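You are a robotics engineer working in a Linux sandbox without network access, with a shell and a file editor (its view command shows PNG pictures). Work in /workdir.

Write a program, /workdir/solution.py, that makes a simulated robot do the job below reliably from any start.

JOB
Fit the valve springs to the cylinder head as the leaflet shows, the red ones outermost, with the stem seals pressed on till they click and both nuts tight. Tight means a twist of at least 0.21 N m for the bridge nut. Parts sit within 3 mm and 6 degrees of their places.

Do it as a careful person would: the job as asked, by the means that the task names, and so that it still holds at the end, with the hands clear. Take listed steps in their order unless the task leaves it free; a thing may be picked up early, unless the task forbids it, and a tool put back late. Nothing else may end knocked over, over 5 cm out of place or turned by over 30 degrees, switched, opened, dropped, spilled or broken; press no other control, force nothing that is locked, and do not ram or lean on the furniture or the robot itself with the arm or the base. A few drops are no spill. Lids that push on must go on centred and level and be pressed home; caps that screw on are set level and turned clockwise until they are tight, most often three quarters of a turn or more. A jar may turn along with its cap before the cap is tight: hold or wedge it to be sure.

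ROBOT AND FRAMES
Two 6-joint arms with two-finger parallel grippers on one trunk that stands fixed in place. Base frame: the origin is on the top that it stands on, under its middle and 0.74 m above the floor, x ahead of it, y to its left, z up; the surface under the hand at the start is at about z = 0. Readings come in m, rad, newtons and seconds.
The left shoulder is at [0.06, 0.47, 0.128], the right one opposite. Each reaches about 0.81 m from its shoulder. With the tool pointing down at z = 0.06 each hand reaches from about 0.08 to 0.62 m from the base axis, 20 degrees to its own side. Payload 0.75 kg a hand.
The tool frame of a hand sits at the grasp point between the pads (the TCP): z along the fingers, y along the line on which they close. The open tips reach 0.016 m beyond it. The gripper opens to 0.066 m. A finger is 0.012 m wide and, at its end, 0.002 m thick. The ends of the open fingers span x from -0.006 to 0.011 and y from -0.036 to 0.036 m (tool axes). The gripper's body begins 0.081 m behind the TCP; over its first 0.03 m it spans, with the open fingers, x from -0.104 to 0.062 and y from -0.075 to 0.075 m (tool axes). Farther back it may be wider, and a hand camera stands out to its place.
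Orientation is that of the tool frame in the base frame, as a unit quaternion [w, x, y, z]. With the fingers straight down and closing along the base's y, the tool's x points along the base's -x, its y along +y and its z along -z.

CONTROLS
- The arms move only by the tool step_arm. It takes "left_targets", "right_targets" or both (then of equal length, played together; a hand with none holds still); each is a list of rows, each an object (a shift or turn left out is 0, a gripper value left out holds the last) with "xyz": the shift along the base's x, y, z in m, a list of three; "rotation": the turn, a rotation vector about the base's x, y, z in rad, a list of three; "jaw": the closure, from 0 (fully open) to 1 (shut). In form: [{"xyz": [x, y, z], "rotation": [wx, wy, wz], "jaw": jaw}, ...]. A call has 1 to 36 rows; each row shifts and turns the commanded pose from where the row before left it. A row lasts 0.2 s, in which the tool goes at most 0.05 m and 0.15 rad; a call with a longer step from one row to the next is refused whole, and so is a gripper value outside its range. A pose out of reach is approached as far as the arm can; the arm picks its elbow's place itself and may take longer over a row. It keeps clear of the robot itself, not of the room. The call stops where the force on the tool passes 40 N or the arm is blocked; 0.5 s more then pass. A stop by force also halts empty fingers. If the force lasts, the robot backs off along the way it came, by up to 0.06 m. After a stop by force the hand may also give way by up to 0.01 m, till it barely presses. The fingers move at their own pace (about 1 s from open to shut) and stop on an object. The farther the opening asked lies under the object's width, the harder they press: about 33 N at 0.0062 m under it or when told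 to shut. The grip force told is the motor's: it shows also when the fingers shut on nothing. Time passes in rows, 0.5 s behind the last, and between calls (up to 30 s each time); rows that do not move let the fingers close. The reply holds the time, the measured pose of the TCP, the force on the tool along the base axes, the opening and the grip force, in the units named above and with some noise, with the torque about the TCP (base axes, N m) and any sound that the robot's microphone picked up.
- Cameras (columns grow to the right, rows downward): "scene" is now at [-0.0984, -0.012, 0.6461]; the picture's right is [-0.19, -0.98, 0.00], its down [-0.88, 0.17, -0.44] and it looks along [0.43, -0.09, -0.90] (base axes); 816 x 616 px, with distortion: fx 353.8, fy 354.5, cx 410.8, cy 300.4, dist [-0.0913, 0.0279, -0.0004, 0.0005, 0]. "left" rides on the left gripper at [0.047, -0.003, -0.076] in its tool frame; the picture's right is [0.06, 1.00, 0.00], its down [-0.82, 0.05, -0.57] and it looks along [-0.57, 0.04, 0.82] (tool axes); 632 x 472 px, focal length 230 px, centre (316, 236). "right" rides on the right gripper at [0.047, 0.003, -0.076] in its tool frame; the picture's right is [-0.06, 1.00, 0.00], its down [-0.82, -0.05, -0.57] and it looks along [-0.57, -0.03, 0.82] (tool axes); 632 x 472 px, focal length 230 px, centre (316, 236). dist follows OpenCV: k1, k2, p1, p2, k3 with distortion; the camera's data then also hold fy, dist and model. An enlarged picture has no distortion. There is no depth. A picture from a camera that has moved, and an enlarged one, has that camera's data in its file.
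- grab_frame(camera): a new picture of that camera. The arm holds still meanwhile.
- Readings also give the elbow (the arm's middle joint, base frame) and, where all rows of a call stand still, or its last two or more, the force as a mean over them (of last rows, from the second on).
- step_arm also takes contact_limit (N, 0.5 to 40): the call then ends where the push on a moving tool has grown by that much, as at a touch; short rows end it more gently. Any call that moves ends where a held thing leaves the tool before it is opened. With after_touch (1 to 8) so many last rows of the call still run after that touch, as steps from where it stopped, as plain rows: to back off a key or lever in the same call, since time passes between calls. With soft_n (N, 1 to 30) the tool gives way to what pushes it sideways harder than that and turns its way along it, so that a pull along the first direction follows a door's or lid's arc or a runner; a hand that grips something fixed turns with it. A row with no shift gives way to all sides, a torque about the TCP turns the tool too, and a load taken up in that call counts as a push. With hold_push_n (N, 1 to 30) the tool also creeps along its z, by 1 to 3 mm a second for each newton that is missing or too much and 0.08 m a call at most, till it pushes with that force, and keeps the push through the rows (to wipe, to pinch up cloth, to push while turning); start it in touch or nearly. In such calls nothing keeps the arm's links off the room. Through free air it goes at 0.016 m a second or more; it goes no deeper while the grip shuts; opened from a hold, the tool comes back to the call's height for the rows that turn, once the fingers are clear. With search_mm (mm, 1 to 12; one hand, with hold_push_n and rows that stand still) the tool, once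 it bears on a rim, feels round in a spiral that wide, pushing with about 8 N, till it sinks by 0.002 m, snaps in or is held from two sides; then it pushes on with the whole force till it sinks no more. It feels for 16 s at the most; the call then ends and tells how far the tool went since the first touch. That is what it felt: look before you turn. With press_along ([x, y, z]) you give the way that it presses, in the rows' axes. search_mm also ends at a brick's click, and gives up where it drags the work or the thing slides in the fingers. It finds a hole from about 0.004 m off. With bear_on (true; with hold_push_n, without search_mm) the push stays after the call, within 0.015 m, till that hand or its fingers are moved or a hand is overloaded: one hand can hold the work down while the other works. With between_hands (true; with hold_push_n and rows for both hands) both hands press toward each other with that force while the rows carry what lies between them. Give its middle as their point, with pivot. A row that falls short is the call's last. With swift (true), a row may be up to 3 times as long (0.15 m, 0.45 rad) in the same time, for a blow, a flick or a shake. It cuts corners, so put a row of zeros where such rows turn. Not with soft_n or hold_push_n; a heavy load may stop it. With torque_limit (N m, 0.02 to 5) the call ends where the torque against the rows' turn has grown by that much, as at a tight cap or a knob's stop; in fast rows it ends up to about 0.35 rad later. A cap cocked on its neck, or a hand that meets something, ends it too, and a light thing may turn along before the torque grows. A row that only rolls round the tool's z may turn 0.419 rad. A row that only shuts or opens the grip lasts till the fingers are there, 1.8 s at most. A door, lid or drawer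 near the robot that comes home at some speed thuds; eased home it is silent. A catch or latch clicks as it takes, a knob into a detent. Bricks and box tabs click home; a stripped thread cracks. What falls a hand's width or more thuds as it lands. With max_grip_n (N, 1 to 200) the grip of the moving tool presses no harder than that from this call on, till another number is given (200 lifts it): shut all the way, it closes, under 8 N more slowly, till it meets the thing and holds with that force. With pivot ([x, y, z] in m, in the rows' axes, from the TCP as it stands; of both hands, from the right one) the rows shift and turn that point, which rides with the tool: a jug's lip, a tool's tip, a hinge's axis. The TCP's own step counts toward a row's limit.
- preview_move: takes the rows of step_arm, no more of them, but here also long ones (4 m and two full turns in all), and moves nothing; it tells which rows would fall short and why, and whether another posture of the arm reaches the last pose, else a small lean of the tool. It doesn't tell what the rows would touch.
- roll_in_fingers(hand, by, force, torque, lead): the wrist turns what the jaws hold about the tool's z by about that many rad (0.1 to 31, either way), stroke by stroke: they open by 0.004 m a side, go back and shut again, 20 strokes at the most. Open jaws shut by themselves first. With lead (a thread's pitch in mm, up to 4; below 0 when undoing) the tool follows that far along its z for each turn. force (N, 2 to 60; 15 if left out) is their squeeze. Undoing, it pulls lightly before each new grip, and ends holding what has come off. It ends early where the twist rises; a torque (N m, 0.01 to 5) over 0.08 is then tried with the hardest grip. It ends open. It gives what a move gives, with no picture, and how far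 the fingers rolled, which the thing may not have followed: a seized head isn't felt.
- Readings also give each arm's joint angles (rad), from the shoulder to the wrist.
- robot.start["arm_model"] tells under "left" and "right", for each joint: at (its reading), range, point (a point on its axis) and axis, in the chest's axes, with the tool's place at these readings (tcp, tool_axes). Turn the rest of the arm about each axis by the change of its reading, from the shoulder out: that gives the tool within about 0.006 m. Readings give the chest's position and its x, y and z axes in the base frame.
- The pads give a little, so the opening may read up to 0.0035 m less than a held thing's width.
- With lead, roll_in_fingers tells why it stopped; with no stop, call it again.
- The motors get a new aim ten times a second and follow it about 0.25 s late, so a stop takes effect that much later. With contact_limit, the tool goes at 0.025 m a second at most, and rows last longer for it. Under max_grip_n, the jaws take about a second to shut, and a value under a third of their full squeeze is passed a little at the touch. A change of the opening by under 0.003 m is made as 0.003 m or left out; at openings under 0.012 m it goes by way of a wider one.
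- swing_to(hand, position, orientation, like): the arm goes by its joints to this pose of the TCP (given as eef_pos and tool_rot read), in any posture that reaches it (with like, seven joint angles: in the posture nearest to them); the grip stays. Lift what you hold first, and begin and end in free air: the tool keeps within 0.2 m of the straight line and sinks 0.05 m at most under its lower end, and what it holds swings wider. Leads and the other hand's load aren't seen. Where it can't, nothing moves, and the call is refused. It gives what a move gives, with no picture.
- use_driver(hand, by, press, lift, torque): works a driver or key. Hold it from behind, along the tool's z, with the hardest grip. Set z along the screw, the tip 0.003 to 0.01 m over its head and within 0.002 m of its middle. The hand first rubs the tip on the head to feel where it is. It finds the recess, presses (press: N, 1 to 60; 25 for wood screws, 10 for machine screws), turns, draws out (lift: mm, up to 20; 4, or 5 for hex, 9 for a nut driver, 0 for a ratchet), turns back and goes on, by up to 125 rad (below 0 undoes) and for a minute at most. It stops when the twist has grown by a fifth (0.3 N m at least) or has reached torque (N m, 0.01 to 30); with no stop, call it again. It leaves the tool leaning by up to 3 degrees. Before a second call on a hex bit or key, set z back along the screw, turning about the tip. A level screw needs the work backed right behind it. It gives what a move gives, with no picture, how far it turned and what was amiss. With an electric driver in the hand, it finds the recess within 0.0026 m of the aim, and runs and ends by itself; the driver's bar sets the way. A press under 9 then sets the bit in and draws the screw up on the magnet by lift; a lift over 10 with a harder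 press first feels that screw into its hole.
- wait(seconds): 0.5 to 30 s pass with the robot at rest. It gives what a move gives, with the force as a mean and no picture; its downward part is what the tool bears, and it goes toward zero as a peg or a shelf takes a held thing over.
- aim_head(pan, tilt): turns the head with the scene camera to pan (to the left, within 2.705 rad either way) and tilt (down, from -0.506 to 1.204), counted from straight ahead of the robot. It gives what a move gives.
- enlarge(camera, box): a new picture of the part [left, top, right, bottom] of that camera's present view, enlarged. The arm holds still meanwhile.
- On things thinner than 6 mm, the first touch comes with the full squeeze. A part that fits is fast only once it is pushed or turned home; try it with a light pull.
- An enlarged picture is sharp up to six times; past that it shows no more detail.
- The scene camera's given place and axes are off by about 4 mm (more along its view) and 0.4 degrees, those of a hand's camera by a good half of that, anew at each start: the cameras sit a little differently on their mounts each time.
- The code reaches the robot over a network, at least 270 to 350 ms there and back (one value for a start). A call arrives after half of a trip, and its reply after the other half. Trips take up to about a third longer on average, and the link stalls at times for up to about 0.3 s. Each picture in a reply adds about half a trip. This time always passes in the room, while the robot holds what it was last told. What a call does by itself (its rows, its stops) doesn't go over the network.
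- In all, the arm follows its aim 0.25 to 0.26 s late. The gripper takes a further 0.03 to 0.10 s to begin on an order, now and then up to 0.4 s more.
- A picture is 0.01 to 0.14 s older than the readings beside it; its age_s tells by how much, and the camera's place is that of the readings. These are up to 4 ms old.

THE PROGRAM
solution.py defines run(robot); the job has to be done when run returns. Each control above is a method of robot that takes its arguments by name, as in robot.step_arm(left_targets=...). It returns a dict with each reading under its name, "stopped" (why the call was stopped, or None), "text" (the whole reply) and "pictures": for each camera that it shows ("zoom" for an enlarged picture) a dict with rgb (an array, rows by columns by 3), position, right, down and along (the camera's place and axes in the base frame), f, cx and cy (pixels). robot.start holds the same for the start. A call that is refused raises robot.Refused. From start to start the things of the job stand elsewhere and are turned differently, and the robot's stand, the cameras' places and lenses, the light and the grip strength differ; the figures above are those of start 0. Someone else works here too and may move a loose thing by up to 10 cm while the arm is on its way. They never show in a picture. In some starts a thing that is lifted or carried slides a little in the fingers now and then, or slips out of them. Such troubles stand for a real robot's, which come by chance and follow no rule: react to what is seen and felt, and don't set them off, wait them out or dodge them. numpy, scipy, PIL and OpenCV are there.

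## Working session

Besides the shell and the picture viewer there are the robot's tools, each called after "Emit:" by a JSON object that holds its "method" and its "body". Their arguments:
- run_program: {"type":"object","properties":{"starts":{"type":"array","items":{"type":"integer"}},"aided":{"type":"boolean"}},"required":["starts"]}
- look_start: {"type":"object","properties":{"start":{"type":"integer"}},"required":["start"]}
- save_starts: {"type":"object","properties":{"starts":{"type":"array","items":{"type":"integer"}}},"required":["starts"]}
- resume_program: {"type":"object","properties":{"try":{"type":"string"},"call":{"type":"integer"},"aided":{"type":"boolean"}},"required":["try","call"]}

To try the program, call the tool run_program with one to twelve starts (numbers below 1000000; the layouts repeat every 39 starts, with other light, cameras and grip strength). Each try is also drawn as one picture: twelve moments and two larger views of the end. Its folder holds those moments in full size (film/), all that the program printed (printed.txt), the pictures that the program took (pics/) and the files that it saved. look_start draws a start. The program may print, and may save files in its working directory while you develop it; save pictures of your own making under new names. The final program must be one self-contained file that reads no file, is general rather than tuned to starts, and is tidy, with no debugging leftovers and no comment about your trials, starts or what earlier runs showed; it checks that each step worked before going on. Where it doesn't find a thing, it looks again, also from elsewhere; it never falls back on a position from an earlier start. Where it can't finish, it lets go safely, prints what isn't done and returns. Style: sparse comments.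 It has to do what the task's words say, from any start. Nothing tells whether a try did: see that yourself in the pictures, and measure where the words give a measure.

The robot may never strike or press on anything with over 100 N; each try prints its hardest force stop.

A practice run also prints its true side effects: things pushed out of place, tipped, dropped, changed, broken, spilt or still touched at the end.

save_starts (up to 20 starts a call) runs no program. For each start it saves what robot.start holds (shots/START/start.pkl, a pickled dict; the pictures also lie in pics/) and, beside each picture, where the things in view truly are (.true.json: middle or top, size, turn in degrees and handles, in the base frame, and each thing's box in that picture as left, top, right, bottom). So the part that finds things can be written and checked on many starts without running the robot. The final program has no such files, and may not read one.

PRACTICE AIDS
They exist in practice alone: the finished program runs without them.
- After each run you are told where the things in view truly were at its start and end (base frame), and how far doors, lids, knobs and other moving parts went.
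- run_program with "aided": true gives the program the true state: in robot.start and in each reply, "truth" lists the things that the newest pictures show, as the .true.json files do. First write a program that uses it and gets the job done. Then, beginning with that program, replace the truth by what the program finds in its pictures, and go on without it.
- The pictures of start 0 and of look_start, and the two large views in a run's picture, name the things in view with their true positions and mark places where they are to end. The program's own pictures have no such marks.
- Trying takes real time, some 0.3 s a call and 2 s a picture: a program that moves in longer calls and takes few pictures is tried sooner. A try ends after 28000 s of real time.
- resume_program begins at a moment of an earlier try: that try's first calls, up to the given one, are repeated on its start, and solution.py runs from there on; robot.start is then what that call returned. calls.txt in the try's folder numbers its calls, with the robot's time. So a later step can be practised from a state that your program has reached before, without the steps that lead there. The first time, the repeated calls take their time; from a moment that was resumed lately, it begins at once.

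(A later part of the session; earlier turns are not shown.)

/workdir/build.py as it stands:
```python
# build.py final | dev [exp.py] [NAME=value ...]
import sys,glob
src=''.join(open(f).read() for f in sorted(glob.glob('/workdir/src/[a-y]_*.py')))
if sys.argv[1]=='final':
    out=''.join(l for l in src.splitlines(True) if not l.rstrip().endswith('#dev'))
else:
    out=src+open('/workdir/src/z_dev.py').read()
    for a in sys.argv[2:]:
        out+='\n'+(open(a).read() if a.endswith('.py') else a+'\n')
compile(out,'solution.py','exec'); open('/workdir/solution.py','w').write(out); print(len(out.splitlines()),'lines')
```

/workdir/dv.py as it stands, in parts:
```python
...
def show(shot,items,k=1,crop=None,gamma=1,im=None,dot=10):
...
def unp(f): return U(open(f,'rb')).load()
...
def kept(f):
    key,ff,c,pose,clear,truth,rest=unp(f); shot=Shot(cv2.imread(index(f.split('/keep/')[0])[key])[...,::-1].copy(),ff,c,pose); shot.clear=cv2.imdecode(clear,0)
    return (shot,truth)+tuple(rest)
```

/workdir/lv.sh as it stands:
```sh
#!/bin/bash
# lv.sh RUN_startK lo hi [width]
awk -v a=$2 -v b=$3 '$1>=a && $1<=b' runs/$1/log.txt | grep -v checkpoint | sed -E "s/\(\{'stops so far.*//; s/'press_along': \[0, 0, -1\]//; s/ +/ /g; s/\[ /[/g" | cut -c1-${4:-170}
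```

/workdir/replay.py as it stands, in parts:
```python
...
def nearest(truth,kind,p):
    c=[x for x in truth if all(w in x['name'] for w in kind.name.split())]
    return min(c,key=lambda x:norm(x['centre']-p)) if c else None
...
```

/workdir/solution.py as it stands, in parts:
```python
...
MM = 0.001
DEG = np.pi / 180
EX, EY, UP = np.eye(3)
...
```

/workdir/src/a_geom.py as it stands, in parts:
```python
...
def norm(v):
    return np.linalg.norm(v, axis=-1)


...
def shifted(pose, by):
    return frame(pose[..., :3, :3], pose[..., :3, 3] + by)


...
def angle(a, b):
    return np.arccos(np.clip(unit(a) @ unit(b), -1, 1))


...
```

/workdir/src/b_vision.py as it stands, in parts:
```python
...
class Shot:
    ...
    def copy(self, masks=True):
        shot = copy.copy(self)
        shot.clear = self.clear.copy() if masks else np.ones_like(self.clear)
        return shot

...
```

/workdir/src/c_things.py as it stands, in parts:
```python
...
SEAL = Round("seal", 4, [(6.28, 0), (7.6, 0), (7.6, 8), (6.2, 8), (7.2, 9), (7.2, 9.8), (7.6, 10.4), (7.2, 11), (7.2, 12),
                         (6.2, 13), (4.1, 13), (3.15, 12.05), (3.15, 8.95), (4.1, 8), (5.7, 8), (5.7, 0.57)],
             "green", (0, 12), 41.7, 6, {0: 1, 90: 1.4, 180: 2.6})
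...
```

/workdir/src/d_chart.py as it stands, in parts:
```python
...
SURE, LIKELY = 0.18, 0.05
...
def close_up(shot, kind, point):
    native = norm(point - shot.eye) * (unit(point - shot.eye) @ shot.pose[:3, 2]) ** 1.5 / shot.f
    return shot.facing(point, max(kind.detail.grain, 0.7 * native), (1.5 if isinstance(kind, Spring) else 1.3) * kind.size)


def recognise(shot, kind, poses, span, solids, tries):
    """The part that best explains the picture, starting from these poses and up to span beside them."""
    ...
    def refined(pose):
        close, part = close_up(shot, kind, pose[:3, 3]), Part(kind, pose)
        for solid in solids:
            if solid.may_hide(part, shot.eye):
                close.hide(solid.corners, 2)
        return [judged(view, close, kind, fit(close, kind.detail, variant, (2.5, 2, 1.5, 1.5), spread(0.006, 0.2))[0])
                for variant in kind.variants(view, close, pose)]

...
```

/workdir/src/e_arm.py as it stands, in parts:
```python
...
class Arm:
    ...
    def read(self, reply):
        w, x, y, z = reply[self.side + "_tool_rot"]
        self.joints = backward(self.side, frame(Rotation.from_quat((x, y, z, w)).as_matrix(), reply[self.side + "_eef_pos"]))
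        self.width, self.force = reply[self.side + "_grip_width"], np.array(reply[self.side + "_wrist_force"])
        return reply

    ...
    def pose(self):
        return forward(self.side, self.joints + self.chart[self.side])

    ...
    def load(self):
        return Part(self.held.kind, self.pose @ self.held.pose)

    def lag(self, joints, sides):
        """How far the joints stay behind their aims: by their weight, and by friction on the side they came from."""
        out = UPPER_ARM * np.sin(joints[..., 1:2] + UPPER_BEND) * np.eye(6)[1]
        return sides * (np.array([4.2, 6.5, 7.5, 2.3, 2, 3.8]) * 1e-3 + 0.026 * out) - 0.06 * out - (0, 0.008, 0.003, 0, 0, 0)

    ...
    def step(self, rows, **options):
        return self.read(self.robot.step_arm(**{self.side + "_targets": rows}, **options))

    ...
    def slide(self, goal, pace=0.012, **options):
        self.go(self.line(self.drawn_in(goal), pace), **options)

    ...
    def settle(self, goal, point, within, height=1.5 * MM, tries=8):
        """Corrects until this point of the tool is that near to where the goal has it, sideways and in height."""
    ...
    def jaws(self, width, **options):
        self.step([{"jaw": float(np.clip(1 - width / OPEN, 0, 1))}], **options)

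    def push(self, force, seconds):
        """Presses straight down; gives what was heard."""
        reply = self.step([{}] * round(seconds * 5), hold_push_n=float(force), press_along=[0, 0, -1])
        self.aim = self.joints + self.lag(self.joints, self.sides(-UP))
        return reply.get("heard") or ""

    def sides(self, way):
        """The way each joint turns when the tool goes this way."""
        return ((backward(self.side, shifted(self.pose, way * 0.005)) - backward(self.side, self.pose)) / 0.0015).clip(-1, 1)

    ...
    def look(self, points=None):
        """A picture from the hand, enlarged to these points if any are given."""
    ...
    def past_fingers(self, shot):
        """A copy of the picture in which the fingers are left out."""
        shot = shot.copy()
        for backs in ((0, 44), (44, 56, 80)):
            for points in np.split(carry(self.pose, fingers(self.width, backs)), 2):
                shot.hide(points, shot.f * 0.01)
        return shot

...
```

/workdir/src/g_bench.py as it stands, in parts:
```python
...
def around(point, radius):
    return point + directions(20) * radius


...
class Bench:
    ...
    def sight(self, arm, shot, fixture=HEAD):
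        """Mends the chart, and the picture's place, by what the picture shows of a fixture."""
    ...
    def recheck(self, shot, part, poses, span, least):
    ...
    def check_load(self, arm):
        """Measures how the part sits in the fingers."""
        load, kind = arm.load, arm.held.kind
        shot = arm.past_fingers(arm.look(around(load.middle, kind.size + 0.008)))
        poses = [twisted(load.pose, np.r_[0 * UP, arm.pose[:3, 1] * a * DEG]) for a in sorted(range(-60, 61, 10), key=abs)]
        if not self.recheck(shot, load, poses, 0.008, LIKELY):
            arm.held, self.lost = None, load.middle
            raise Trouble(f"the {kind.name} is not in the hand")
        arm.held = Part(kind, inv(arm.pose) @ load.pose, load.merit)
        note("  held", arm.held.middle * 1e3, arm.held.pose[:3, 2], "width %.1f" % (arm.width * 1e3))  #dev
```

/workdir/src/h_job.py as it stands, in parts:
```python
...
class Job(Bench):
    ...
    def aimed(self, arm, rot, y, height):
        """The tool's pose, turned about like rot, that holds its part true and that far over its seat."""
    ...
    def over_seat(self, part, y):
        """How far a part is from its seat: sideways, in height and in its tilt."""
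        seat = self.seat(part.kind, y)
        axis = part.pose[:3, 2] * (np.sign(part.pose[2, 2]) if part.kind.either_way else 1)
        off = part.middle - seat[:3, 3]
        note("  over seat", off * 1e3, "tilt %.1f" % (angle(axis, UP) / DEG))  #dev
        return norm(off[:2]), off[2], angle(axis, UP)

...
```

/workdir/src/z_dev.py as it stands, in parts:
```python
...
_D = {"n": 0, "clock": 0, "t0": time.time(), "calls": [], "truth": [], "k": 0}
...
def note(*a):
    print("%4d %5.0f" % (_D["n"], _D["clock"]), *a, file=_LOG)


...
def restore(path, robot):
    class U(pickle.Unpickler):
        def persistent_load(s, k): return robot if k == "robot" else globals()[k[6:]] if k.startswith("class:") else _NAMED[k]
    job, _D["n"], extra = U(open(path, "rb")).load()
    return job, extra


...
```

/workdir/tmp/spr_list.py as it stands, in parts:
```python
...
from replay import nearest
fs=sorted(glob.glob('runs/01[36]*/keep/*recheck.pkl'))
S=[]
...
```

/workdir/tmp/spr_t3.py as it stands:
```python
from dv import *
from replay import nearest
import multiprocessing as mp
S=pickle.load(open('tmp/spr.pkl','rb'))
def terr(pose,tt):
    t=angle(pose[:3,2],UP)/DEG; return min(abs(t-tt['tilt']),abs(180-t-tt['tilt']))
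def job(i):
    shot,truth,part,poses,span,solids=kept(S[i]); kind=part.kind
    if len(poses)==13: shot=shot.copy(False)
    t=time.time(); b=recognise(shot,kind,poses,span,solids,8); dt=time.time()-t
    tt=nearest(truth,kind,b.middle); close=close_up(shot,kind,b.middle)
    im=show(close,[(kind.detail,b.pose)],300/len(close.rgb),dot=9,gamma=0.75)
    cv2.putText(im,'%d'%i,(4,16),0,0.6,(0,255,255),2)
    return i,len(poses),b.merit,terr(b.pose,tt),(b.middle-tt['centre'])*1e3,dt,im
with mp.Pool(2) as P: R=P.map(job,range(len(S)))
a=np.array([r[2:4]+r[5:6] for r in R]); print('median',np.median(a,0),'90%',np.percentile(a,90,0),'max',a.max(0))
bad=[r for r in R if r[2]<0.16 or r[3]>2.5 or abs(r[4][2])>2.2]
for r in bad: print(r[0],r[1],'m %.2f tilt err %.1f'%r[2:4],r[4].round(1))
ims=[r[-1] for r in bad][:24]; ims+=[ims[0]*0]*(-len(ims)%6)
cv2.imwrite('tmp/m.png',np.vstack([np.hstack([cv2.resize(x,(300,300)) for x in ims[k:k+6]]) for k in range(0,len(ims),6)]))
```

View /workdir/tmp/m.png

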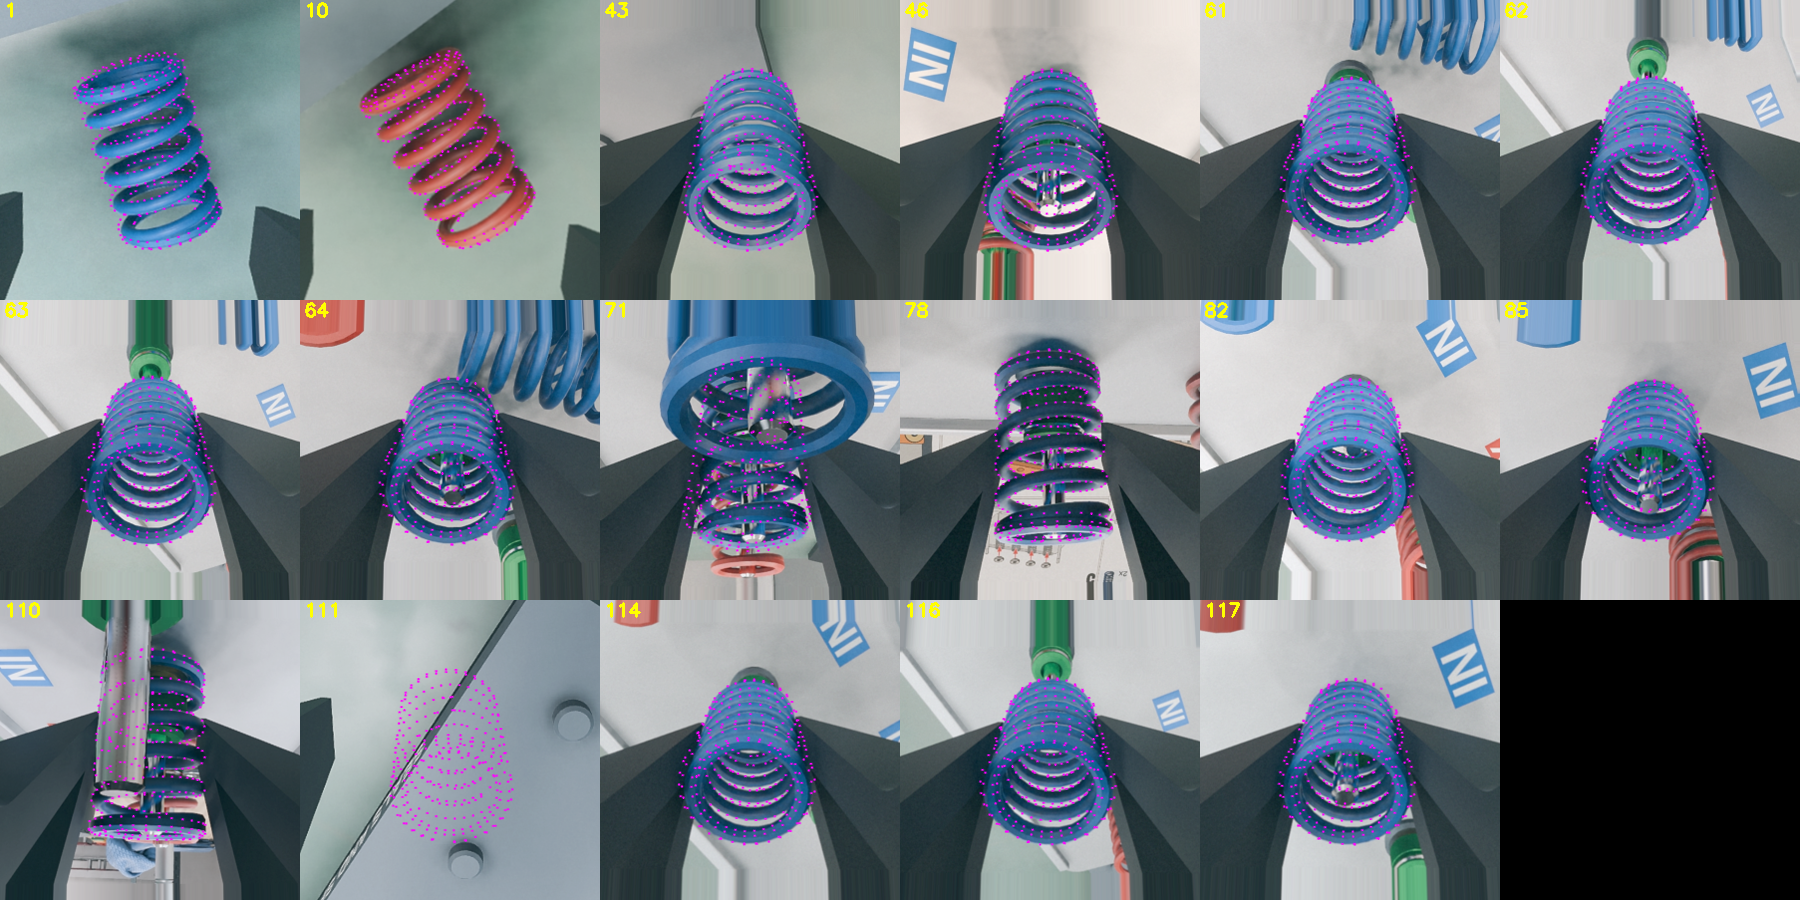

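```bash
cd /workdir && sed -e 's/    if len(poses)==13: shot=shot.copy(False)/    pass/' tmp/spr_t3.py > tmp/spr_t4.py && ./py tmp/spr_t4.py; sed -e 's/^def job(i):/_f=fit\ndef fit(sh,shape,pose,reaches,prior):\n    return _f(sh,shape,pose,(4,3,)+reaches,prior)\ndef job(i):/' tmp/spr_t3.py | sed -e 's/^_f=fit/import dv; _f=dv.fit/; s/^def job(i):/dv.fit=fit\ndef job(i):/' > tmp/spr_t5.py && ./py tmp/spr_t5.py
```

```text
median [0.278 0.266 0.462] 90% [0.381 0.895 2.464] max [ 0.42  86.38   3.981]
1 102 m 0.15 tilt err 3.6 [-0.4 -2.9  1.9]
10 99 m 0.26 tilt err 0.2 [ 1.8  0.9 -2.3]
36 13 m 0.27 tilt err 1.2 [-1.5 -4.7  2.6]
37 13 m 0.26 tilt err 2.8 [-2.7 -3.8  1.3]
50 13 m 0.16 tilt err 0.7 [-3.8 -5.7 -1.1]
71 13 m 0.15 tilt err 0.2 [-3.1 -3.6 -0.6]
78 13 m 0.14 tilt err 0.6 [-2.2 -5.2 -1. ]
82 13 m 0.27 tilt err 0.3 [-4.7 -7.2  2.2]
110 13 m 0.08 tilt err 0.6 [-1.6 -0.5 -0.2]
111 100 m 0.00 tilt err 86.4 [274.4 -30.7  17.6]
median [0.286 0.264 0.487] 90% [0.378 1.849 2.497] max [ 0.419 86.591  4.166]
43 13 m 0.16 tilt err 0.9 [ 1.2 -5.4  1.1]
46 13 m 0.19 tilt err 2.9 [-4.4 -4.2  0.6]
61 13 m 0.19 tilt err 3.6 [-5.6 -7.1  3. ]
62 13 m 0.21 tilt err 2.6 [-4.5 -7.4  1.8]
63 13 m 0.20 tilt err 3.3 [-5.3 -7.5  1.8]
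64 13 m 0.16 tilt err 2.2 [-4.8 -6.8  1.6]
71 13 m 0.07 tilt err 30.9 [ -2.9 -10.3   0.6]
78 13 m 0.14 tilt err 0.6 [-2.3 -5.1 -0.9]
82 13 m 0.21 tilt err 1.4 [-5.1 -7.6  3.3]
85 13 m 0.17 tilt err 3.5 [-4.5 -7.3  3.6]
110 13 m 0.07 tilt err 1.8 [-1.3 -2.2 -1.3]
111 100 m 0.00 tilt err 86.6 [274.3 -30.3  19. ]
114 13 m 0.17 tilt err 3.3 [-2.1 -1.   3. ]
116 13 m 0.20 tilt err 2.6 [-2.2 -1.6  1.7]
117 13 m 0.16 tilt err 3.4 [-2.1 -1.4  2.6]
```

```bash
cd /workdir && sed -i 's/variant, (2.5, 2, 1.5, 1.5), spread/variant, (4, 2.5, 2, 1.5, 1.5), spread/' src/d_chart.py && cat > tmp/hand_t.py <<'EOF'
from dv import *
from replay import nearest
import multiprocessing as mp
S=[f for f in sorted(glob.glob('runs/01[36]*/keep/*recheck.pkl')) if len(unp(f)[-1][1])==13 and not isinstance(unp(f)[-1][0].kind,Spring)]
def terr(kind,pose,tt):
    t=angle(pose[:3,2],UP)/DEG; return min(abs(t-tt['tilt']),abs(180-t-tt['tilt']) if kind.either_way else 999)
def job(i):
    shot,truth,part,poses,span,solids=kept(S[i]); kind=part.kind; out=[]; ims=[]
    for sh in (shot,shot.copy(False)):
        b=recognise(sh,kind,poses,span,solids,8)
        tt=nearest(truth,kind,b.middle) or dict(centre=np.zeros(3),tilt=0); close=close_up(sh,kind,b.middle)
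        im=show(close,[(kind.detail,b.pose)],220/len(close.rgb),dot=9,gamma=0.7); cv2.putText(im,'%d'%i,(4,16),0,0.6,(0,255,255),2); ims.append(cv2.resize(im,(220,220)))
        out.append((b.merit,terr(kind,b.pose,tt),*(b.middle-tt['centre'])*1e3))
    return i,kind.name,np.array(out),np.hstack(ims)
with mp.Pool(2) as P: R=P.map(job,range(len(S)))
for k in set(r[1] for r in R):
    a=np.array([r[2] for r in R if r[1]==k]); print(k,len(a),'merit med',np.median(a[:,:,0],0),'min',a[:,:,0].min(0),'tilt med',np.median(a[:,:,1],0),'90%',np.percentile(a[:,:,1],90,0),'dz',np.median(a[:,:,4],0),a[:,:,4].std(0))
bad=[r for r in R if r[2][:,0].min()<0.12 or r[2][:,1].max()>3 or norm(r[2][0,2:]-r[2][1,2:])>1.5]
for r in bad: print(r[0],r[1],r[2][0].round(2),r[2][1].round(2))
ims=[r[-1] for r in bad][:24]; ims+=[ims[0]*0]*(-len(ims)%4)
cv2.imwrite('tmp/m.png',np.vstack([np.hstack(ims[k:k+4]) for k in range(0,len(ims),4)]))
EOF
./py tmp/hand_t.py
```

```text
retainer 16 merit med [0.396 0.394] min [0.337 0.353] tilt med [0.423 0.432] 90% [0.765 0.819] dz [0.128 0.136] [0.501 0.478]
bridge 6 merit med [0.28 0.28] min [0. 0.] tilt med [0.501 0.524] 90% [40.49  35.459] dz [-0.574 -0.574] [53.632 53.736]
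nut 8 merit med [0.355 0.409] min [0.15  0.304] tilt med [0.235 0.249] 90% [0.956 0.794] dz [0.738 0.647] [0.678 0.731]
seal 86 merit med [0.353 0.291] min [0.028 0.025] tilt med [0.361 0.362] 90% [1.995 0.709] dz [-0.128 -0.053] [3.772 0.589]
3 seal [ 0.14  0.05 -0.78  2.03 -0.67] [ 0.11  0.04 -0.77  2.01 -0.69]
20 seal [ 0.05  0.43 -0.43  1.27  1.6 ] [0.09 2.67 0.12 1.26 0.29]
26 seal [ 0.15  3.76  1.73 -0.69 -8.26] [ 0.27  0.65 -0.59  3.01  0.13]
30 seal [  0.15   4.76   4.63 -11.22 -10.32] [ 0.16  0.32 -0.4   1.8  -0.45]
31 seal [ 0.24  0.16 -0.59  3.01  3.76] [ 0.1   0.18 -0.45  2.42  1.85]
33 seal [ 0.11  0.39  0.19  1.98 -0.85] [ 0.12  0.35  0.2   1.94 -0.86]
34 seal [ 0.03  0.13 -0.32  2.97 -0.52] [ 0.02  0.15 -0.32  2.94 -0.52]
43 seal [ 0.2   8.29  1.92 -1.66 -5.23] [ 0.42  0.64  1.82 -2.6   0.48]
44 seal [  0.11   5.05  -4.38  -5.93 -21.29] [ 0.4   0.17  0.78 -1.24  1.46]
50 seal [ 0.03  7.08  1.99 -2.98 -1.99] [ 0.12  0.45 -3.48 -4.36 -0.31]
51 seal [ 0.19  3.75  4.14 -6.59 -6.67] [ 0.41  0.5   0.64 -3.42  0.01]
59 seal [ 0.19  0.28 -6.42 -3.66 -6.48] [ 0.37  0.46 -6.17 -5.57  1.16]
61 seal [ 0.08  0.08 -3.42 -2.76  0.47] [ 0.12  0.13 -3.46 -2.73  0.46]
62 seal [ 0.1   0.54 -3.08 -3.21  0.6 ] [ 0.09  0.55 -3.06 -3.22  0.59]
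63 seal [ 0.05  0.44 -2.66 -4.89 -0.69] [ 0.09  0.37 -2.47 -5.31 -0.69]
64 seal [  0.13   3.01  -6.84  -0.42 -22.61] [ 0.39  0.47 -6.03 -5.64  2.3 ]
65 seal [ 0.05  5.67  0.8   3.98 -3.59] [ 0.31  0.56 -4.61 -3.9  -0.42]
66 seal [ 0.1   0.05 -8.91 -6.07 -0.24] [ 0.12  0.02 -8.88 -6.02 -0.25]
67 seal [ 0.07  8.12  0.07 -5.73 -2.31] [ 0.15  0.2  -3.43 -5.26 -0.57]
69 seal [ 0.13  0.35 -3.23 -5.73 -0.53] [ 0.08  0.41 -3.15 -5.65 -0.57]
87 bridge [  0.    80.16 -60.65 256.27 143.22] [  0.    70.09 -37.45 235.29 143.48]
103 seal [ 0.09  0.42 -0.79  0.42  0.37] [ 0.08  0.43 -0.78  0.37  0.32]
107 seal [ 0.14  0.79 -1.03  0.1   0.03] [ 0.12  0.69 -1.02  0.1   0.02]
```

View /workdir/tmp/m.png

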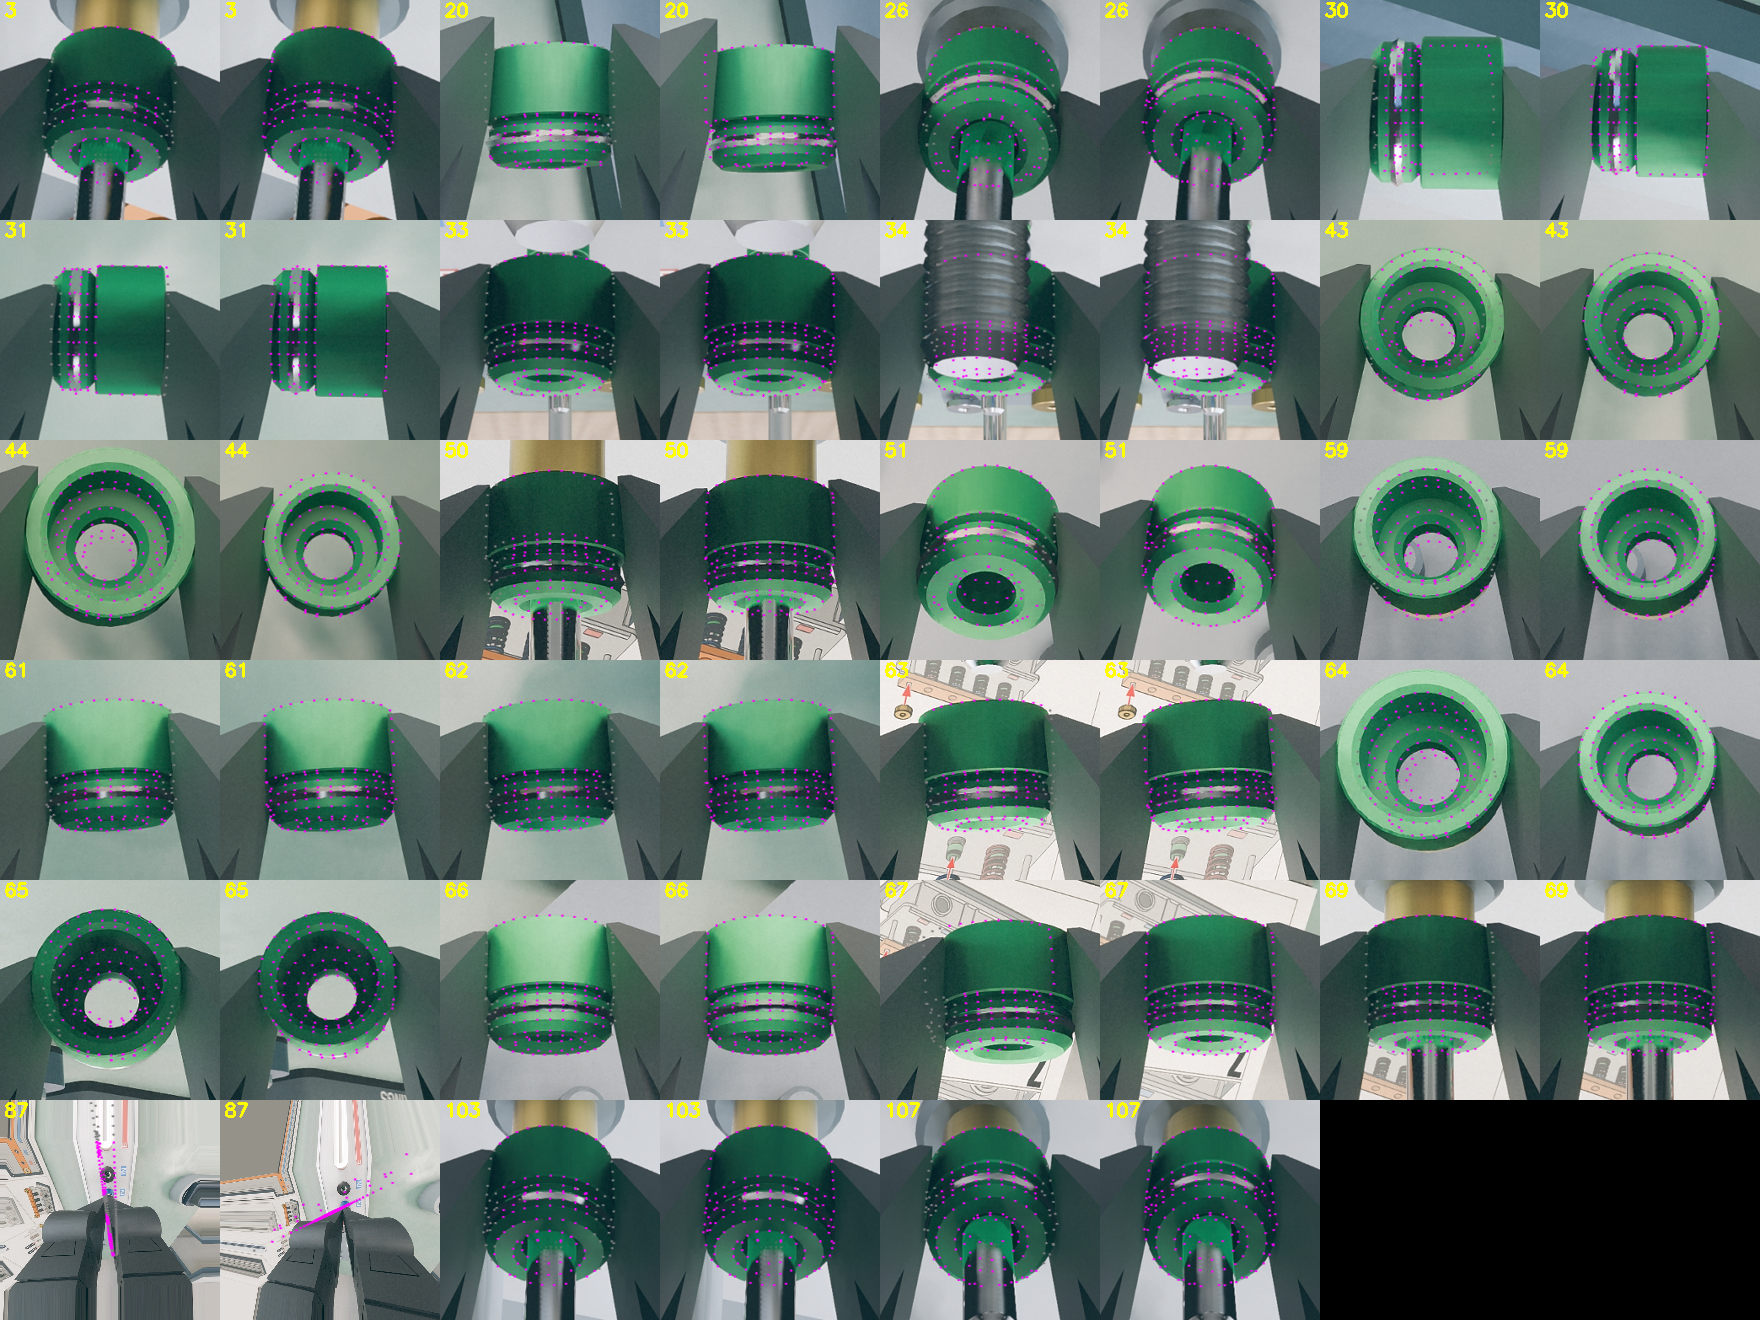

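```bash
cd /workdir && for s in 1 8 6; do echo == $s; grep -E "checkpoint hover|TROUBLE|snap" runs/016_start$s/log.txt | cut -c1-110 | head -14; done
```

```text
== 1
  59   113 === checkpoint hover_sea-75 call 59 real 145
  64   123       > step l 12 [0. 0. 0.] {'hold_push_n': 26.0, 'press_along': [0, 0, -1]} pos [ 326.  -118.7   
  95   169 === checkpoint hover_sea-25 call 95 real 211
  97   174 TROUBLE the seal is caught on its way down
 113   192 === checkpoint hover_sea-25 call 113 real 240
 115   197 TROUBLE the seal is caught on its way down
 136   222 === checkpoint hover_sea-25 call 136 real 272
 138   227 TROUBLE the seal is caught on its way down
 150   239 === checkpoint hover_sea-25 call 150 real 294
 152   244 TROUBLE the seal is caught on its way down
 173   268 === checkpoint hover_sea-25 call 173 real 326
 175   273 TROUBLE the seal is caught on its way down
 187   286 === checkpoint hover_sea-25 call 187 real 347
 189   291 TROUBLE the seal is caught on its way down
== 8
  56   110 === checkpoint hover_sea-75 call 56 real 137
  74   151       > step r 15 [0. 0. 0.] {'hold_push_n': 26.0, 'press_along': [0, 0, -1]} pos [ 229.  -126.3  1
 104   204 === checkpoint hover_sea-25 call 104 real 236
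 110   216       > step l 12 [0. 0. 0.] {'hold_push_n': 26.0, 'press_along': [0, 0, -1]} pos [221.1 -86.2  95.
 138   257 === checkpoint hover_sea25 call 138 real 290
 143   268       > step l 12 [0. 0. 0.] {'hold_push_n': 26.0, 'press_along': [0, 0, -1]} pos [222.3 -38.4  95.
 169   309 === checkpoint hover_sea75 call 169 real 342
 174   320       > step l 12 [0. 0. 0.] {'hold_push_n': 26.0, 'press_along': [0, 0, -1]} pos [222.1  11.8  93.
 204   374 === checkpoint hover_red-75 call 204 real 415
 240   437 === checkpoint hover_red75 call 240 real 491
 243   446 TROUBLE the red spring is caught on its way down
 259   471 === checkpoint hover_red75 call 259 real 537
 292   538 === checkpoint hover_blu-25 call 292 real 613
 294   544 TROUBLE the blue spring is caught on its way down
== 6
  39    82 TROUBLE the left arm was stopped: stopped in row 3 (left hand): the force on the tool passed its li
  50    99 TROUBLE the left arm was stopped: stopped in row 3 (left hand): the force on the tool passed its li
  61   116 TROUBLE the left arm was stopped: stopped in row 3 (left hand): the force on the tool passed its li
  71   132 TROUBLE the left arm was stopped: stopped in row 3 (left hand): the force on the tool passed its li
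  83   151 TROUBLE the left arm was stopped: stopped in row 3 (left hand): the force on the tool passed its li
  94   168 TROUBLE the left arm was stopped: stopped in row 3 (left hand): the force on the tool passed its li
 104   185 TROUBLE the left arm was stopped: stopped in row 3 (left hand): the force on the tool passed its li
 115   202 TROUBLE the left arm was stopped: stopped in row 3 (left hand): the force on the tool passed its li
```

```bash
cd /workdir && ./lv.sh 016_start1 80 116 150; echo; ./lv.sh 016_start6 24 40 150
```

```text
 80 149 recheck seal 0.44 [329.5 270.2 50.0] t2 moved [0.24 0.41 0.03]
 80 149 held [2.68 -0.02 13.86] [-0.27 0.02 -0.96] width 14.4
 80 149 fitting cost 0.1 lean 16
 81 154 > step l 15 [-8.7 -340.1 92.7] pos [321.6 -70.8 156.7] F [-5.2 8.6 -2.9] w 14.4 
 82 154 sight head 0.67 0.03 [-0.05 0.09 0.26 -0. 0.09 -0.03]
 83 154 recheck seal 0.35 [323.4 -72.3 137.9] t0 moved [0.03 -0.13 -0.15]
 83 154 held [2.7 -0.01 14.02] [-0.27 0.02 -0.96] width 14.4
 84 156 > step l 3 [5.5 3.8 -3.2] pos [324.4 -71.8 141. ] F [4.9 -9.4 1.8] w 14.4 
 85 158 > step l 2 [-4.3 -1.3 1.1] pos [324.8 -70.8 141.9] F [4.9 -9.6 1. ] w 14.4 
 86 159 > step l 2 [-1.1 -0.3 2.3] pos [323.8 -69.8 143.6] F [-0.9 1.8 -2.8] w 14.4 
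 87 160 > step l 2 [0.6 -0.4 -1.8] pos [324.3 -71.9 144.5] F [1.9 -3.5 0.3] w 14.4 
 88 160 sight head 0.68 0.03 [0.2 -0. 0.1 -0.07 0.1 -0.01]
 89 160 recheck seal 0.36 [326.0 -73.3 125.8] t0 moved [-0.02 -0.08 0.05]
 89 160 held [2.72 -0.02 13.97] [-0.27 0.02 -0.96] width 14.4
 90 163 > step l 2 [-0.4 0.4 -9. ] pos [323.3 -72.5 140.4] F [1.5 -3.1 0.4] w 14.4 
 91 164 > step l 2 [3.8 0.7 13. ] pos [324. -71.5 142.2] F [2.4 -4.7 0. ] w 14.4 
 92 165 > step l 2 [-2.7 1.3 -5.7] pos [323.4 -70.1 140.8] F [6. -8.7 1. ] w 14.4 
 93 166 > step l 2 [1.1 -3.3 -7.9] pos [322.5 -71.3 146.3] F [-3.8 8.6 -2. ] w 14.4 
 94 168 > step l 2 [2. 1.2 -4.5] pos [324. -71.8 142.3] F [-4.7 7.3 -1.4] w 14.4 
 95 169 > step l 2 [-2.5 1.1 13.6] pos [323.6 -71.7 140.7] F [2.3 -5. -0.2] w 14.4 
 96 172 > step l 11 [0.3 -0.3 -19. ] pos [324.1 -72.1 130.2] F [4.3 -7.9 3.2] w 14.4 
 96 172 over seat [0.39 -1.18 26.78] tilt 0.5
 97 174 > step l 5 [0.2 0.8 -23.3] pos [323.7 -71.8 129.4] F [-0.3 -1.5 13.2] w 14.4 
 97 174 over seat [-0.02 -1.09 26. ] tilt 1.2
 97 174 TROUBLE the seal is caught on its way down
 98 175 > step l 5 [-0.4 -1.5 35.2] pos [322.8 -69.7 147.2] F [-3.1 7.8 -1.3] w 14.4 
 99 177 > step l 3 [-0.2 -0.9 27.8] pos [323.6 -71.9 157.8] F [3.6 -4.9 -0.2] w 14.4 
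 99 177 ##### seal -25 attempt 1
 99 177 fitting cost 0.1 lean 16
 100 178 > step l 2 [1.5 0.4 -16.2] pos [323.2 -71. 159.3] F [-2.5 4.7 -1. ] w 14.4 
 101 178 sight head 0.68 0.03 [0.12 -0.05 -0.08 0.02 0.13 -0.03]
 102 178 recheck seal 0.34 [325.4 -72.6 140.4] t0 moved [0.13 -0.08 -0.08]
 102 178 held [2.66 -0.02 14.07] [-0.28 0.02 -0.96] width 14.4
 103 181 > step l 4 [-0. 2.2 -5.8] pos [323.5 -71.5 141.3] F [4.1 -10.7 1.6] w 14.4 
 104 182 > step l 2 [-0.8 0.1 1. ] pos [324.3 -70.7 140.9] F [6.1 -9.5 1.3] w 14.4 
 105 184 > step l 2 [-2.1 -0.7 1.6] pos [323.8 -70.5 141.2] F [3.6 -4.9 -0.3] w 14.4 
 106 185 > step l 2 [1.7 -1.3 5.9] pos [324.2 -71.4 148.7] F [-1. 1.8 -1.4] w 14.4 
 107 186 > step l 2 [-1.4 1.6 -15.9] pos [323.3 -70.1 139.4] F [3.9 -6.3 2. ] w 14.4 
 108 187 > step l 2 [2. -1.4 5.6] pos [323.3 -70.5 146.6] F [-3. 6.2 -1.9] w 14.4 
 109 189 > step l 2 [-1.4 1.3 1.2] pos [323.8 -70.5 140.2] F [5.9 -10.2 1.6] w 14.4 
 110 190 > step l 2 [0.6 -1.8 2.8] pos [323.5 -70.5 142.5] F [-0.9 2. -2.6] w 14.4 
 111 190 sight head 0.66 0.03 [0.05 0.09 0.01 -0.01 0.04 -0. ]
 112 190 recheck seal 0.35 [325.3 -71.8 124.0] t0 moved [-0. 0.01 0.17]
 112 190 held [2.7 -0.02 14.01] [-0.28 0.01 -0.96] width 14.4
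 113 192 > step l 2 [0.5 -0.2 -14.5] pos [323.6 -71.2 141.1] F [1.6 -3.3 2.3] w 14.4 
 114 196 > step l 11 [-0.1 1.8 -13.4] pos [323. -70.7 127.6] F [1.1 -3.7 1.8] w 14.4 
 114 196 over seat [-0.93 -0.1 24.14] tilt 0.6
 115 197 > step l 4 [1.6 -2.1 -1.2] pos [323.6 -71.4 128.3] F [-2.5 4.7 0.4] w 14.4 
 115 197 over seat [-0.32 -0.66 24.82] tilt 0.2
 115 197 TROUBLE the seal is caught on its way down
 116 199 > step l 5 [-1.2 0.3 30.1] pos [323.6 -70.9 156.5] F [-4. 8.6 -2.4] w 14.4 
 116 199 ##### seal -25 attempt 2
 116 199 fitting cost 0.1 lean 17

 24 40 fingers left 0.6248345340529016 [-1.01 2.43 1.72 2.13 -0.62 -2.09]
 25 40 sight head 0.13 0.03 [-8.5 2.97 2.76 -0.33 4.68 -1.71]
 25 40 sight head 0.62 0.14 [-8.15 11.1 -0.65 0.73 1.77 -1.38]
 25 40 offsets [-0.74 0.36 -0.42 1.3 -1.38 -1.89] [0.27 -0.05 0.01] [-0. -0. -0. -0. -0. 0.]
 26 44 > step l 9 [-15.6 -14.1 -34.6] pos [243.7 8.9 191.5] F [-2.1 5.3 -1.2] w 36.0 
 27 44 sight head 0.68 0.03 [-0.42 -0.34 -0.57 -0.24 0.16 -0.09]
 27 44 offsets [-0.81 0.29 -0.4 1.4 -1.27 -2.02] [0.27 -0.05 0.01] [-0. -0. -0. -0. -0. 0.]
 28 48 > step l 16 [43.5 22.7 29.5] pos [283.1 28.7 213.6] F [0.3 0.2 -0.6] w 36.0 
 29 48 sight head 0.61 0.03 [1.26 0.27 0.54 -0.04 0.22 -0.08]
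 29 48 offsets [-0.9 0.21 -0.23 1.47 -1.33 -2.06] [0.27 -0.05 0.01] [-0. -0. -0. -0. -0. 0.]
 29 48 found bridge 0.46 [415.1 -371.4 18.0] t17
 29 48 found red spring 0.29 [344.0 119.0 20.5] t1
 29 48 found red spring 0.28 [189.0 273.8 13.0] t89
 29 48 found blue spring 0.29 [183.4 140.1 12.9] t91
 29 48 found blue spring 0.28 [311.4 184.1 33.6] t0
 29 48 found seal 0.33 [351.1 356.4 6.4] t2
 29 48 found seal 0.31 [254.7 199.5 20.9] t2
 29 48 found seal 0.30 [337.6 240.1 20.7] t2
 29 48 found seal 0.25 [356.4 289.1 6.9] t3
 29 48 found nut 0.37 [204.8 -453.5 7.3] t0
 29 48 found nut 0.33 [332.2 -288.3 21.8] t0
 29 48 found retainer 0.45 [279.1 -268.0 18.9] t1
 29 48 found retainer 0.43 [230.9 -362.9 5.4] t1
 29 48 found retainer 0.43 [325.7 -341.0 19.1] t0
 29 48 found retainer 0.37 [266.1 -507.7 9.4] t37
 29 48 ##### seal -75 attempt 0
 30 65 > step l 1 [0. 0. 0.] 0.24242424242424243 pos [284.3 29.8 215.9] F [-0.6 2.6 -2. ] w 50.1 
 31 70 > step l 18 [33.5 338.7 -162.3] pos [316.5 367.9 61.7] F [3.7 -2.4 -1.4] w 50.1 
 32 70 sight spring board 0.14 0.03 [-0.04 0.17 8.23 -1.32 -0.09 0.37]
 32 70 recheck seal 0.00 [369.9 283.3 -5.5] t8 moved [13.54 -5.86 -12.39]
 33 70 recheck seal 0.42 [358.0 355.2 7.7] t1 moved [6.89 -1.13 1.25]
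 33 70 grip seal tilt 1 lean 23 [3.31 0. 12.84] cost 0.4 [0.4 3.2 inf inf]
 34 73 > step l 1 [0. 0. 0.] 0.5878787878787879 pos [316. 368.2 61.5] F [2.2 -0.6 0.5] w 27.0 
 35 77 > step l 12 [28.6 -9.3 -28.9] pos [347.2 361.1 37.6] F [1. 0.5 1.6] w 27.0 
 36 77 recheck seal 0.38 [357.3 354.5 7.3] t1 moved [-0.73 -0.76 -0.37]
 37 79 > step l 2 [-0.9 -1.8 0.9] pos [346.8 360.7 36.4] F [2. 0.4 1.5] w 27.0 
 38 80 > step l 2 [-0.5 0.3 -6.1] pos [346.3 359.8 31.8] F [0.7 -0.1 1.3] w 27.0 
 39 82 > step l 3 [6.4 4.3 -12.7] pos [349.8 359. 31.1] F [-1. 2.1 4.3] w 26.7 stopped in row 3 (left hand): the force on the tool passed its limit at
 39 82 TROUBLE the left arm was stopped: stopped in row 3 (left hand): the force on the tool passed its limit at 43 N (the readings are from after the
 40 83 > step l 5 [1.3 -2.1 33.4] pos [348.2 358.9 59.1] F [-1.1 -0.1 -3.1] w 27.0 
 40 83 ##### seal -75 attempt 1
```

```bash
cd /workdir && cat > exp/e5.py <<'EOF'
def experiment(robot):
    job, x = restore("/workdir/runs/016_start1/cp_hover_sea-25.pkl", robot)
    arm = job.arms[0]; y, rot = x["y"], x["rot"]
    arm.read(robot.start); arm.aim = arm.joints + arm.lag(arm.joints, 0)
    entry = SEAL.entry - SEAL.seat
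    def state(tag):
        job.sight(arm, arm.look()); job.check_load(arm); note(tag); job.over_seat(arm.load, y); truth("seal", arm.load.middle)
    for k, off in enumerate(((1.5, 0), (0, 1.8), (-1.8, 0), (0, -2), (1.5, 1.5), (0, 0))):
        arm.settle(shifted(job.aimed(arm, rot, y, entry + 0.004), np.r_[off, 0] * MM), arm.held.middle, 0.7 * MM, 4 * MM, 4)
        state("hover %s" % (off,))
        t = _D["clock"]
        r = arm.step([{}] * 5, hold_push_n=8.0, press_along=[0, 0, -1], search_mm=3.5)
        note("TEXT", r["text"][:400].replace("\n", " | "), "took %.1f" % (_D["clock"] - t))
        arm.aim = arm.joints + arm.lag(arm.joints, arm.sides(-UP))
        state("after")
        if job.over_seat(arm.load, y)[1] > 0.004:
            r = arm.step([{}] * 10, hold_push_n=4.0, press_along=[0, 0, -1])
            arm.aim = arm.joints + arm.lag(arm.joints, arm.sides(-UP))
            state("after 2")
        arm.slide(job.aimed(arm, rot, y, entry + 0.008), 0.005)
    arm.settle(shifted(job.aimed(arm, rot, y, entry + 0.004), np.r_[1.5, 0, 0] * MM), arm.held.middle, 0.7 * MM, 4 * MM, 4)
    arm.push(2, 2); state("before release")
    p = arm.load.middle
    arm.jaws(arm.width + 0.004); arm.look(around(p, 0.03)); truth("seal", p)
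    arm.jaws(0.03); arm.look(around(p, 0.03)); truth("seal", p)
EOF
./py - <<'EOF'
import pickle,re
print([l[:60] for l in open('runs/016_start1/log.txt') if 'hover_sea-25' in l])
EOF
ls runs/016_start1/cp_*
```

```text
['  95   169 === checkpoint hover_sea-25 call 95 real 211\n', ' 113   192 === checkpoint hover_sea-25 call 113 real 240\n', ' 136   222 === checkpoint hover_sea-25 call 136 real 272\n', ' 150   239 === checkpoint hover_sea-25 call 150 real 294\n', ' 173   268 === checkpoint hover_sea-25 call 173 real 326\n', ' 187   286 === checkpoint hover_sea-25 call 187 real 347\n', ' 197   297 === checkpoint hover_sea-25 call 197 real 363\n']
runs/016_start1/cp_hover_sea-25.pkl
runs/016_start1/cp_hover_sea-75.pkl
runs/016_start1/cp_hover_sea25.pkl
runs/016_start1/cp_sea-25_0.pkl
runs/016_start1/cp_sea-25_1.pkl
runs/016_start1/cp_sea-25_2.pkl
runs/016_start1/cp_sea-25_3.pkl
runs/016_start1/cp_sea-25_4.pkl
runs/016_start1/cp_sea-25_5.pkl
runs/016_start1/cp_sea-25_6.pkl
runs/016_start1/cp_sea-75_0.pkl
runs/016_start1/cp_sea25_0.pkl
runs/016_start1/cp_sea25_1.pkl
runs/016_start1/cp_sea25_2.pkl
runs/016_start1/cp_sea25_3.pkl
runs/016_start1/cp_sea75_0.pkl
runs/016_start1/cp_sea75_1.pkl
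runs/016_start1/cp_sea75_2.pkl
runs/016_start1/cp_sea75_3.pkl
runs/016_start1/cp_sea75_4.pkl
runs/016_start1/cp_sea75_5.pkl
runs/016_start1/cp_sea75_6.pkl
runs/016_start1/cp_sea75_7.pkl
```

```bash
cd /workdir && ./py - <<'EOF'
p='src/g_bench.py'; s=open(p).read()
s=s.replace("""        shot = arm.past_fingers(arm.look(around(load.middle, kind.size + 0.008)))
""","""        shot = arm.look(around(load.middle, kind.size + 0.008))
        shot = arm.past_fingers(shot) if isinstance(kind, Spring) else shot
""").replace("poses, 0.008, LIKELY)","poses, 0.008, 0.02)")
open(p,'w').write(s)
EOF
./py build.py dev exp/e5.py
```

```text
1877 lines
```

Emit:
{"method": "resume_program", "body": {"try": "016_start1", "call": 95, "aided": true}}

```text
start 1: the program ran to its end; ended at 310 s after 72 calls; force stops 0; side effects: none; picture: runs/019_start1/film.png
truly, at the start (base frame, m): red valve spring middle [0.426, 0.19, 0.013], turned -90.0 degrees; spring retainer middle [0.478, -0.315, 0.005], turned 137.0 degrees; blue valve spring middle [0.356, 0.183, 0.034], turned -107.0 degrees; spring retainer middle [0.368, -0.219, 0.008], turned -65.0 degrees; blue valve spring middle [0.289, 0.195, 0.034], turned 177.0 degrees; spring retainer middle [0.29, -0.316, 0.019], turned 171.0 degrees; red valve spring middle [0.344, 0.134, 0.034], turned 1.0 degrees; spring retainer middle [0.302, -0.472, 0.019], turned -23.0 degrees; spring bridge middle [0.424, -0.335, 0.019], turned -90.0 degrees; stem seal middle [0.405, 0.145, 0.007], turned -50.0 degrees; stem seal middle [0.33, 0.268, 0.021], turned 100.0 degrees; stem seal middle [0.268, 0.311, 0.007], turned 12.0 degrees; stem seal middle [0.307, 0.101, 0.007], turned -104.0 degrees; bridge nut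 middle [0.253, -0.504, 0.008], turned -17.0 degrees; bridge nut middle [0.363, -0.441, 0.022], turned 130.0 degrees; twin head middle [0.325, -0.05, 0.071], turned -90.0 degrees
truly, at the end (base frame, m): red valve spring middle [0.426, 0.19, 0.013], turned -90.0 degrees; spring retainer middle [0.478, -0.315, 0.005], turned 137.0 degrees; blue valve spring middle [0.356, 0.183, 0.034], turned -107.0 degrees; spring retainer middle [0.368, -0.219, 0.008], turned -65.0 degrees; blue valve spring middle [0.289, 0.195, 0.034], turned 177.0 degrees; spring retainer middle [0.29, -0.316, 0.019], turned 171.0 degrees; red valve spring middle [0.344, 0.134, 0.034], turned 1.0 degrees; spring retainer middle [0.302, -0.472, 0.019], turned -23.0 degrees; spring bridge middle [0.424, -0.335, 0.019], turned -90.0 degrees; stem seal middle [0.405, 0.145, 0.007], turned -50.0 degrees; stem seal middle [0.325, -0.075, 0.086], turned 78.0 degrees; stem seal middle [0.325, -0.125, 0.085], turned -58.0 degrees; stem seal middle [0.307, 0.101, 0.007], turned -104.0 degrees; bridge nut middle [0.253, -0.504, 0.008], turned -17.0 degrees; bridge nut middle [0.363, -0.441, 0.022], turned 130.0 degrees; twin head middle [0.325, -0.05, 0.071], turned -90.0 degrees
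```

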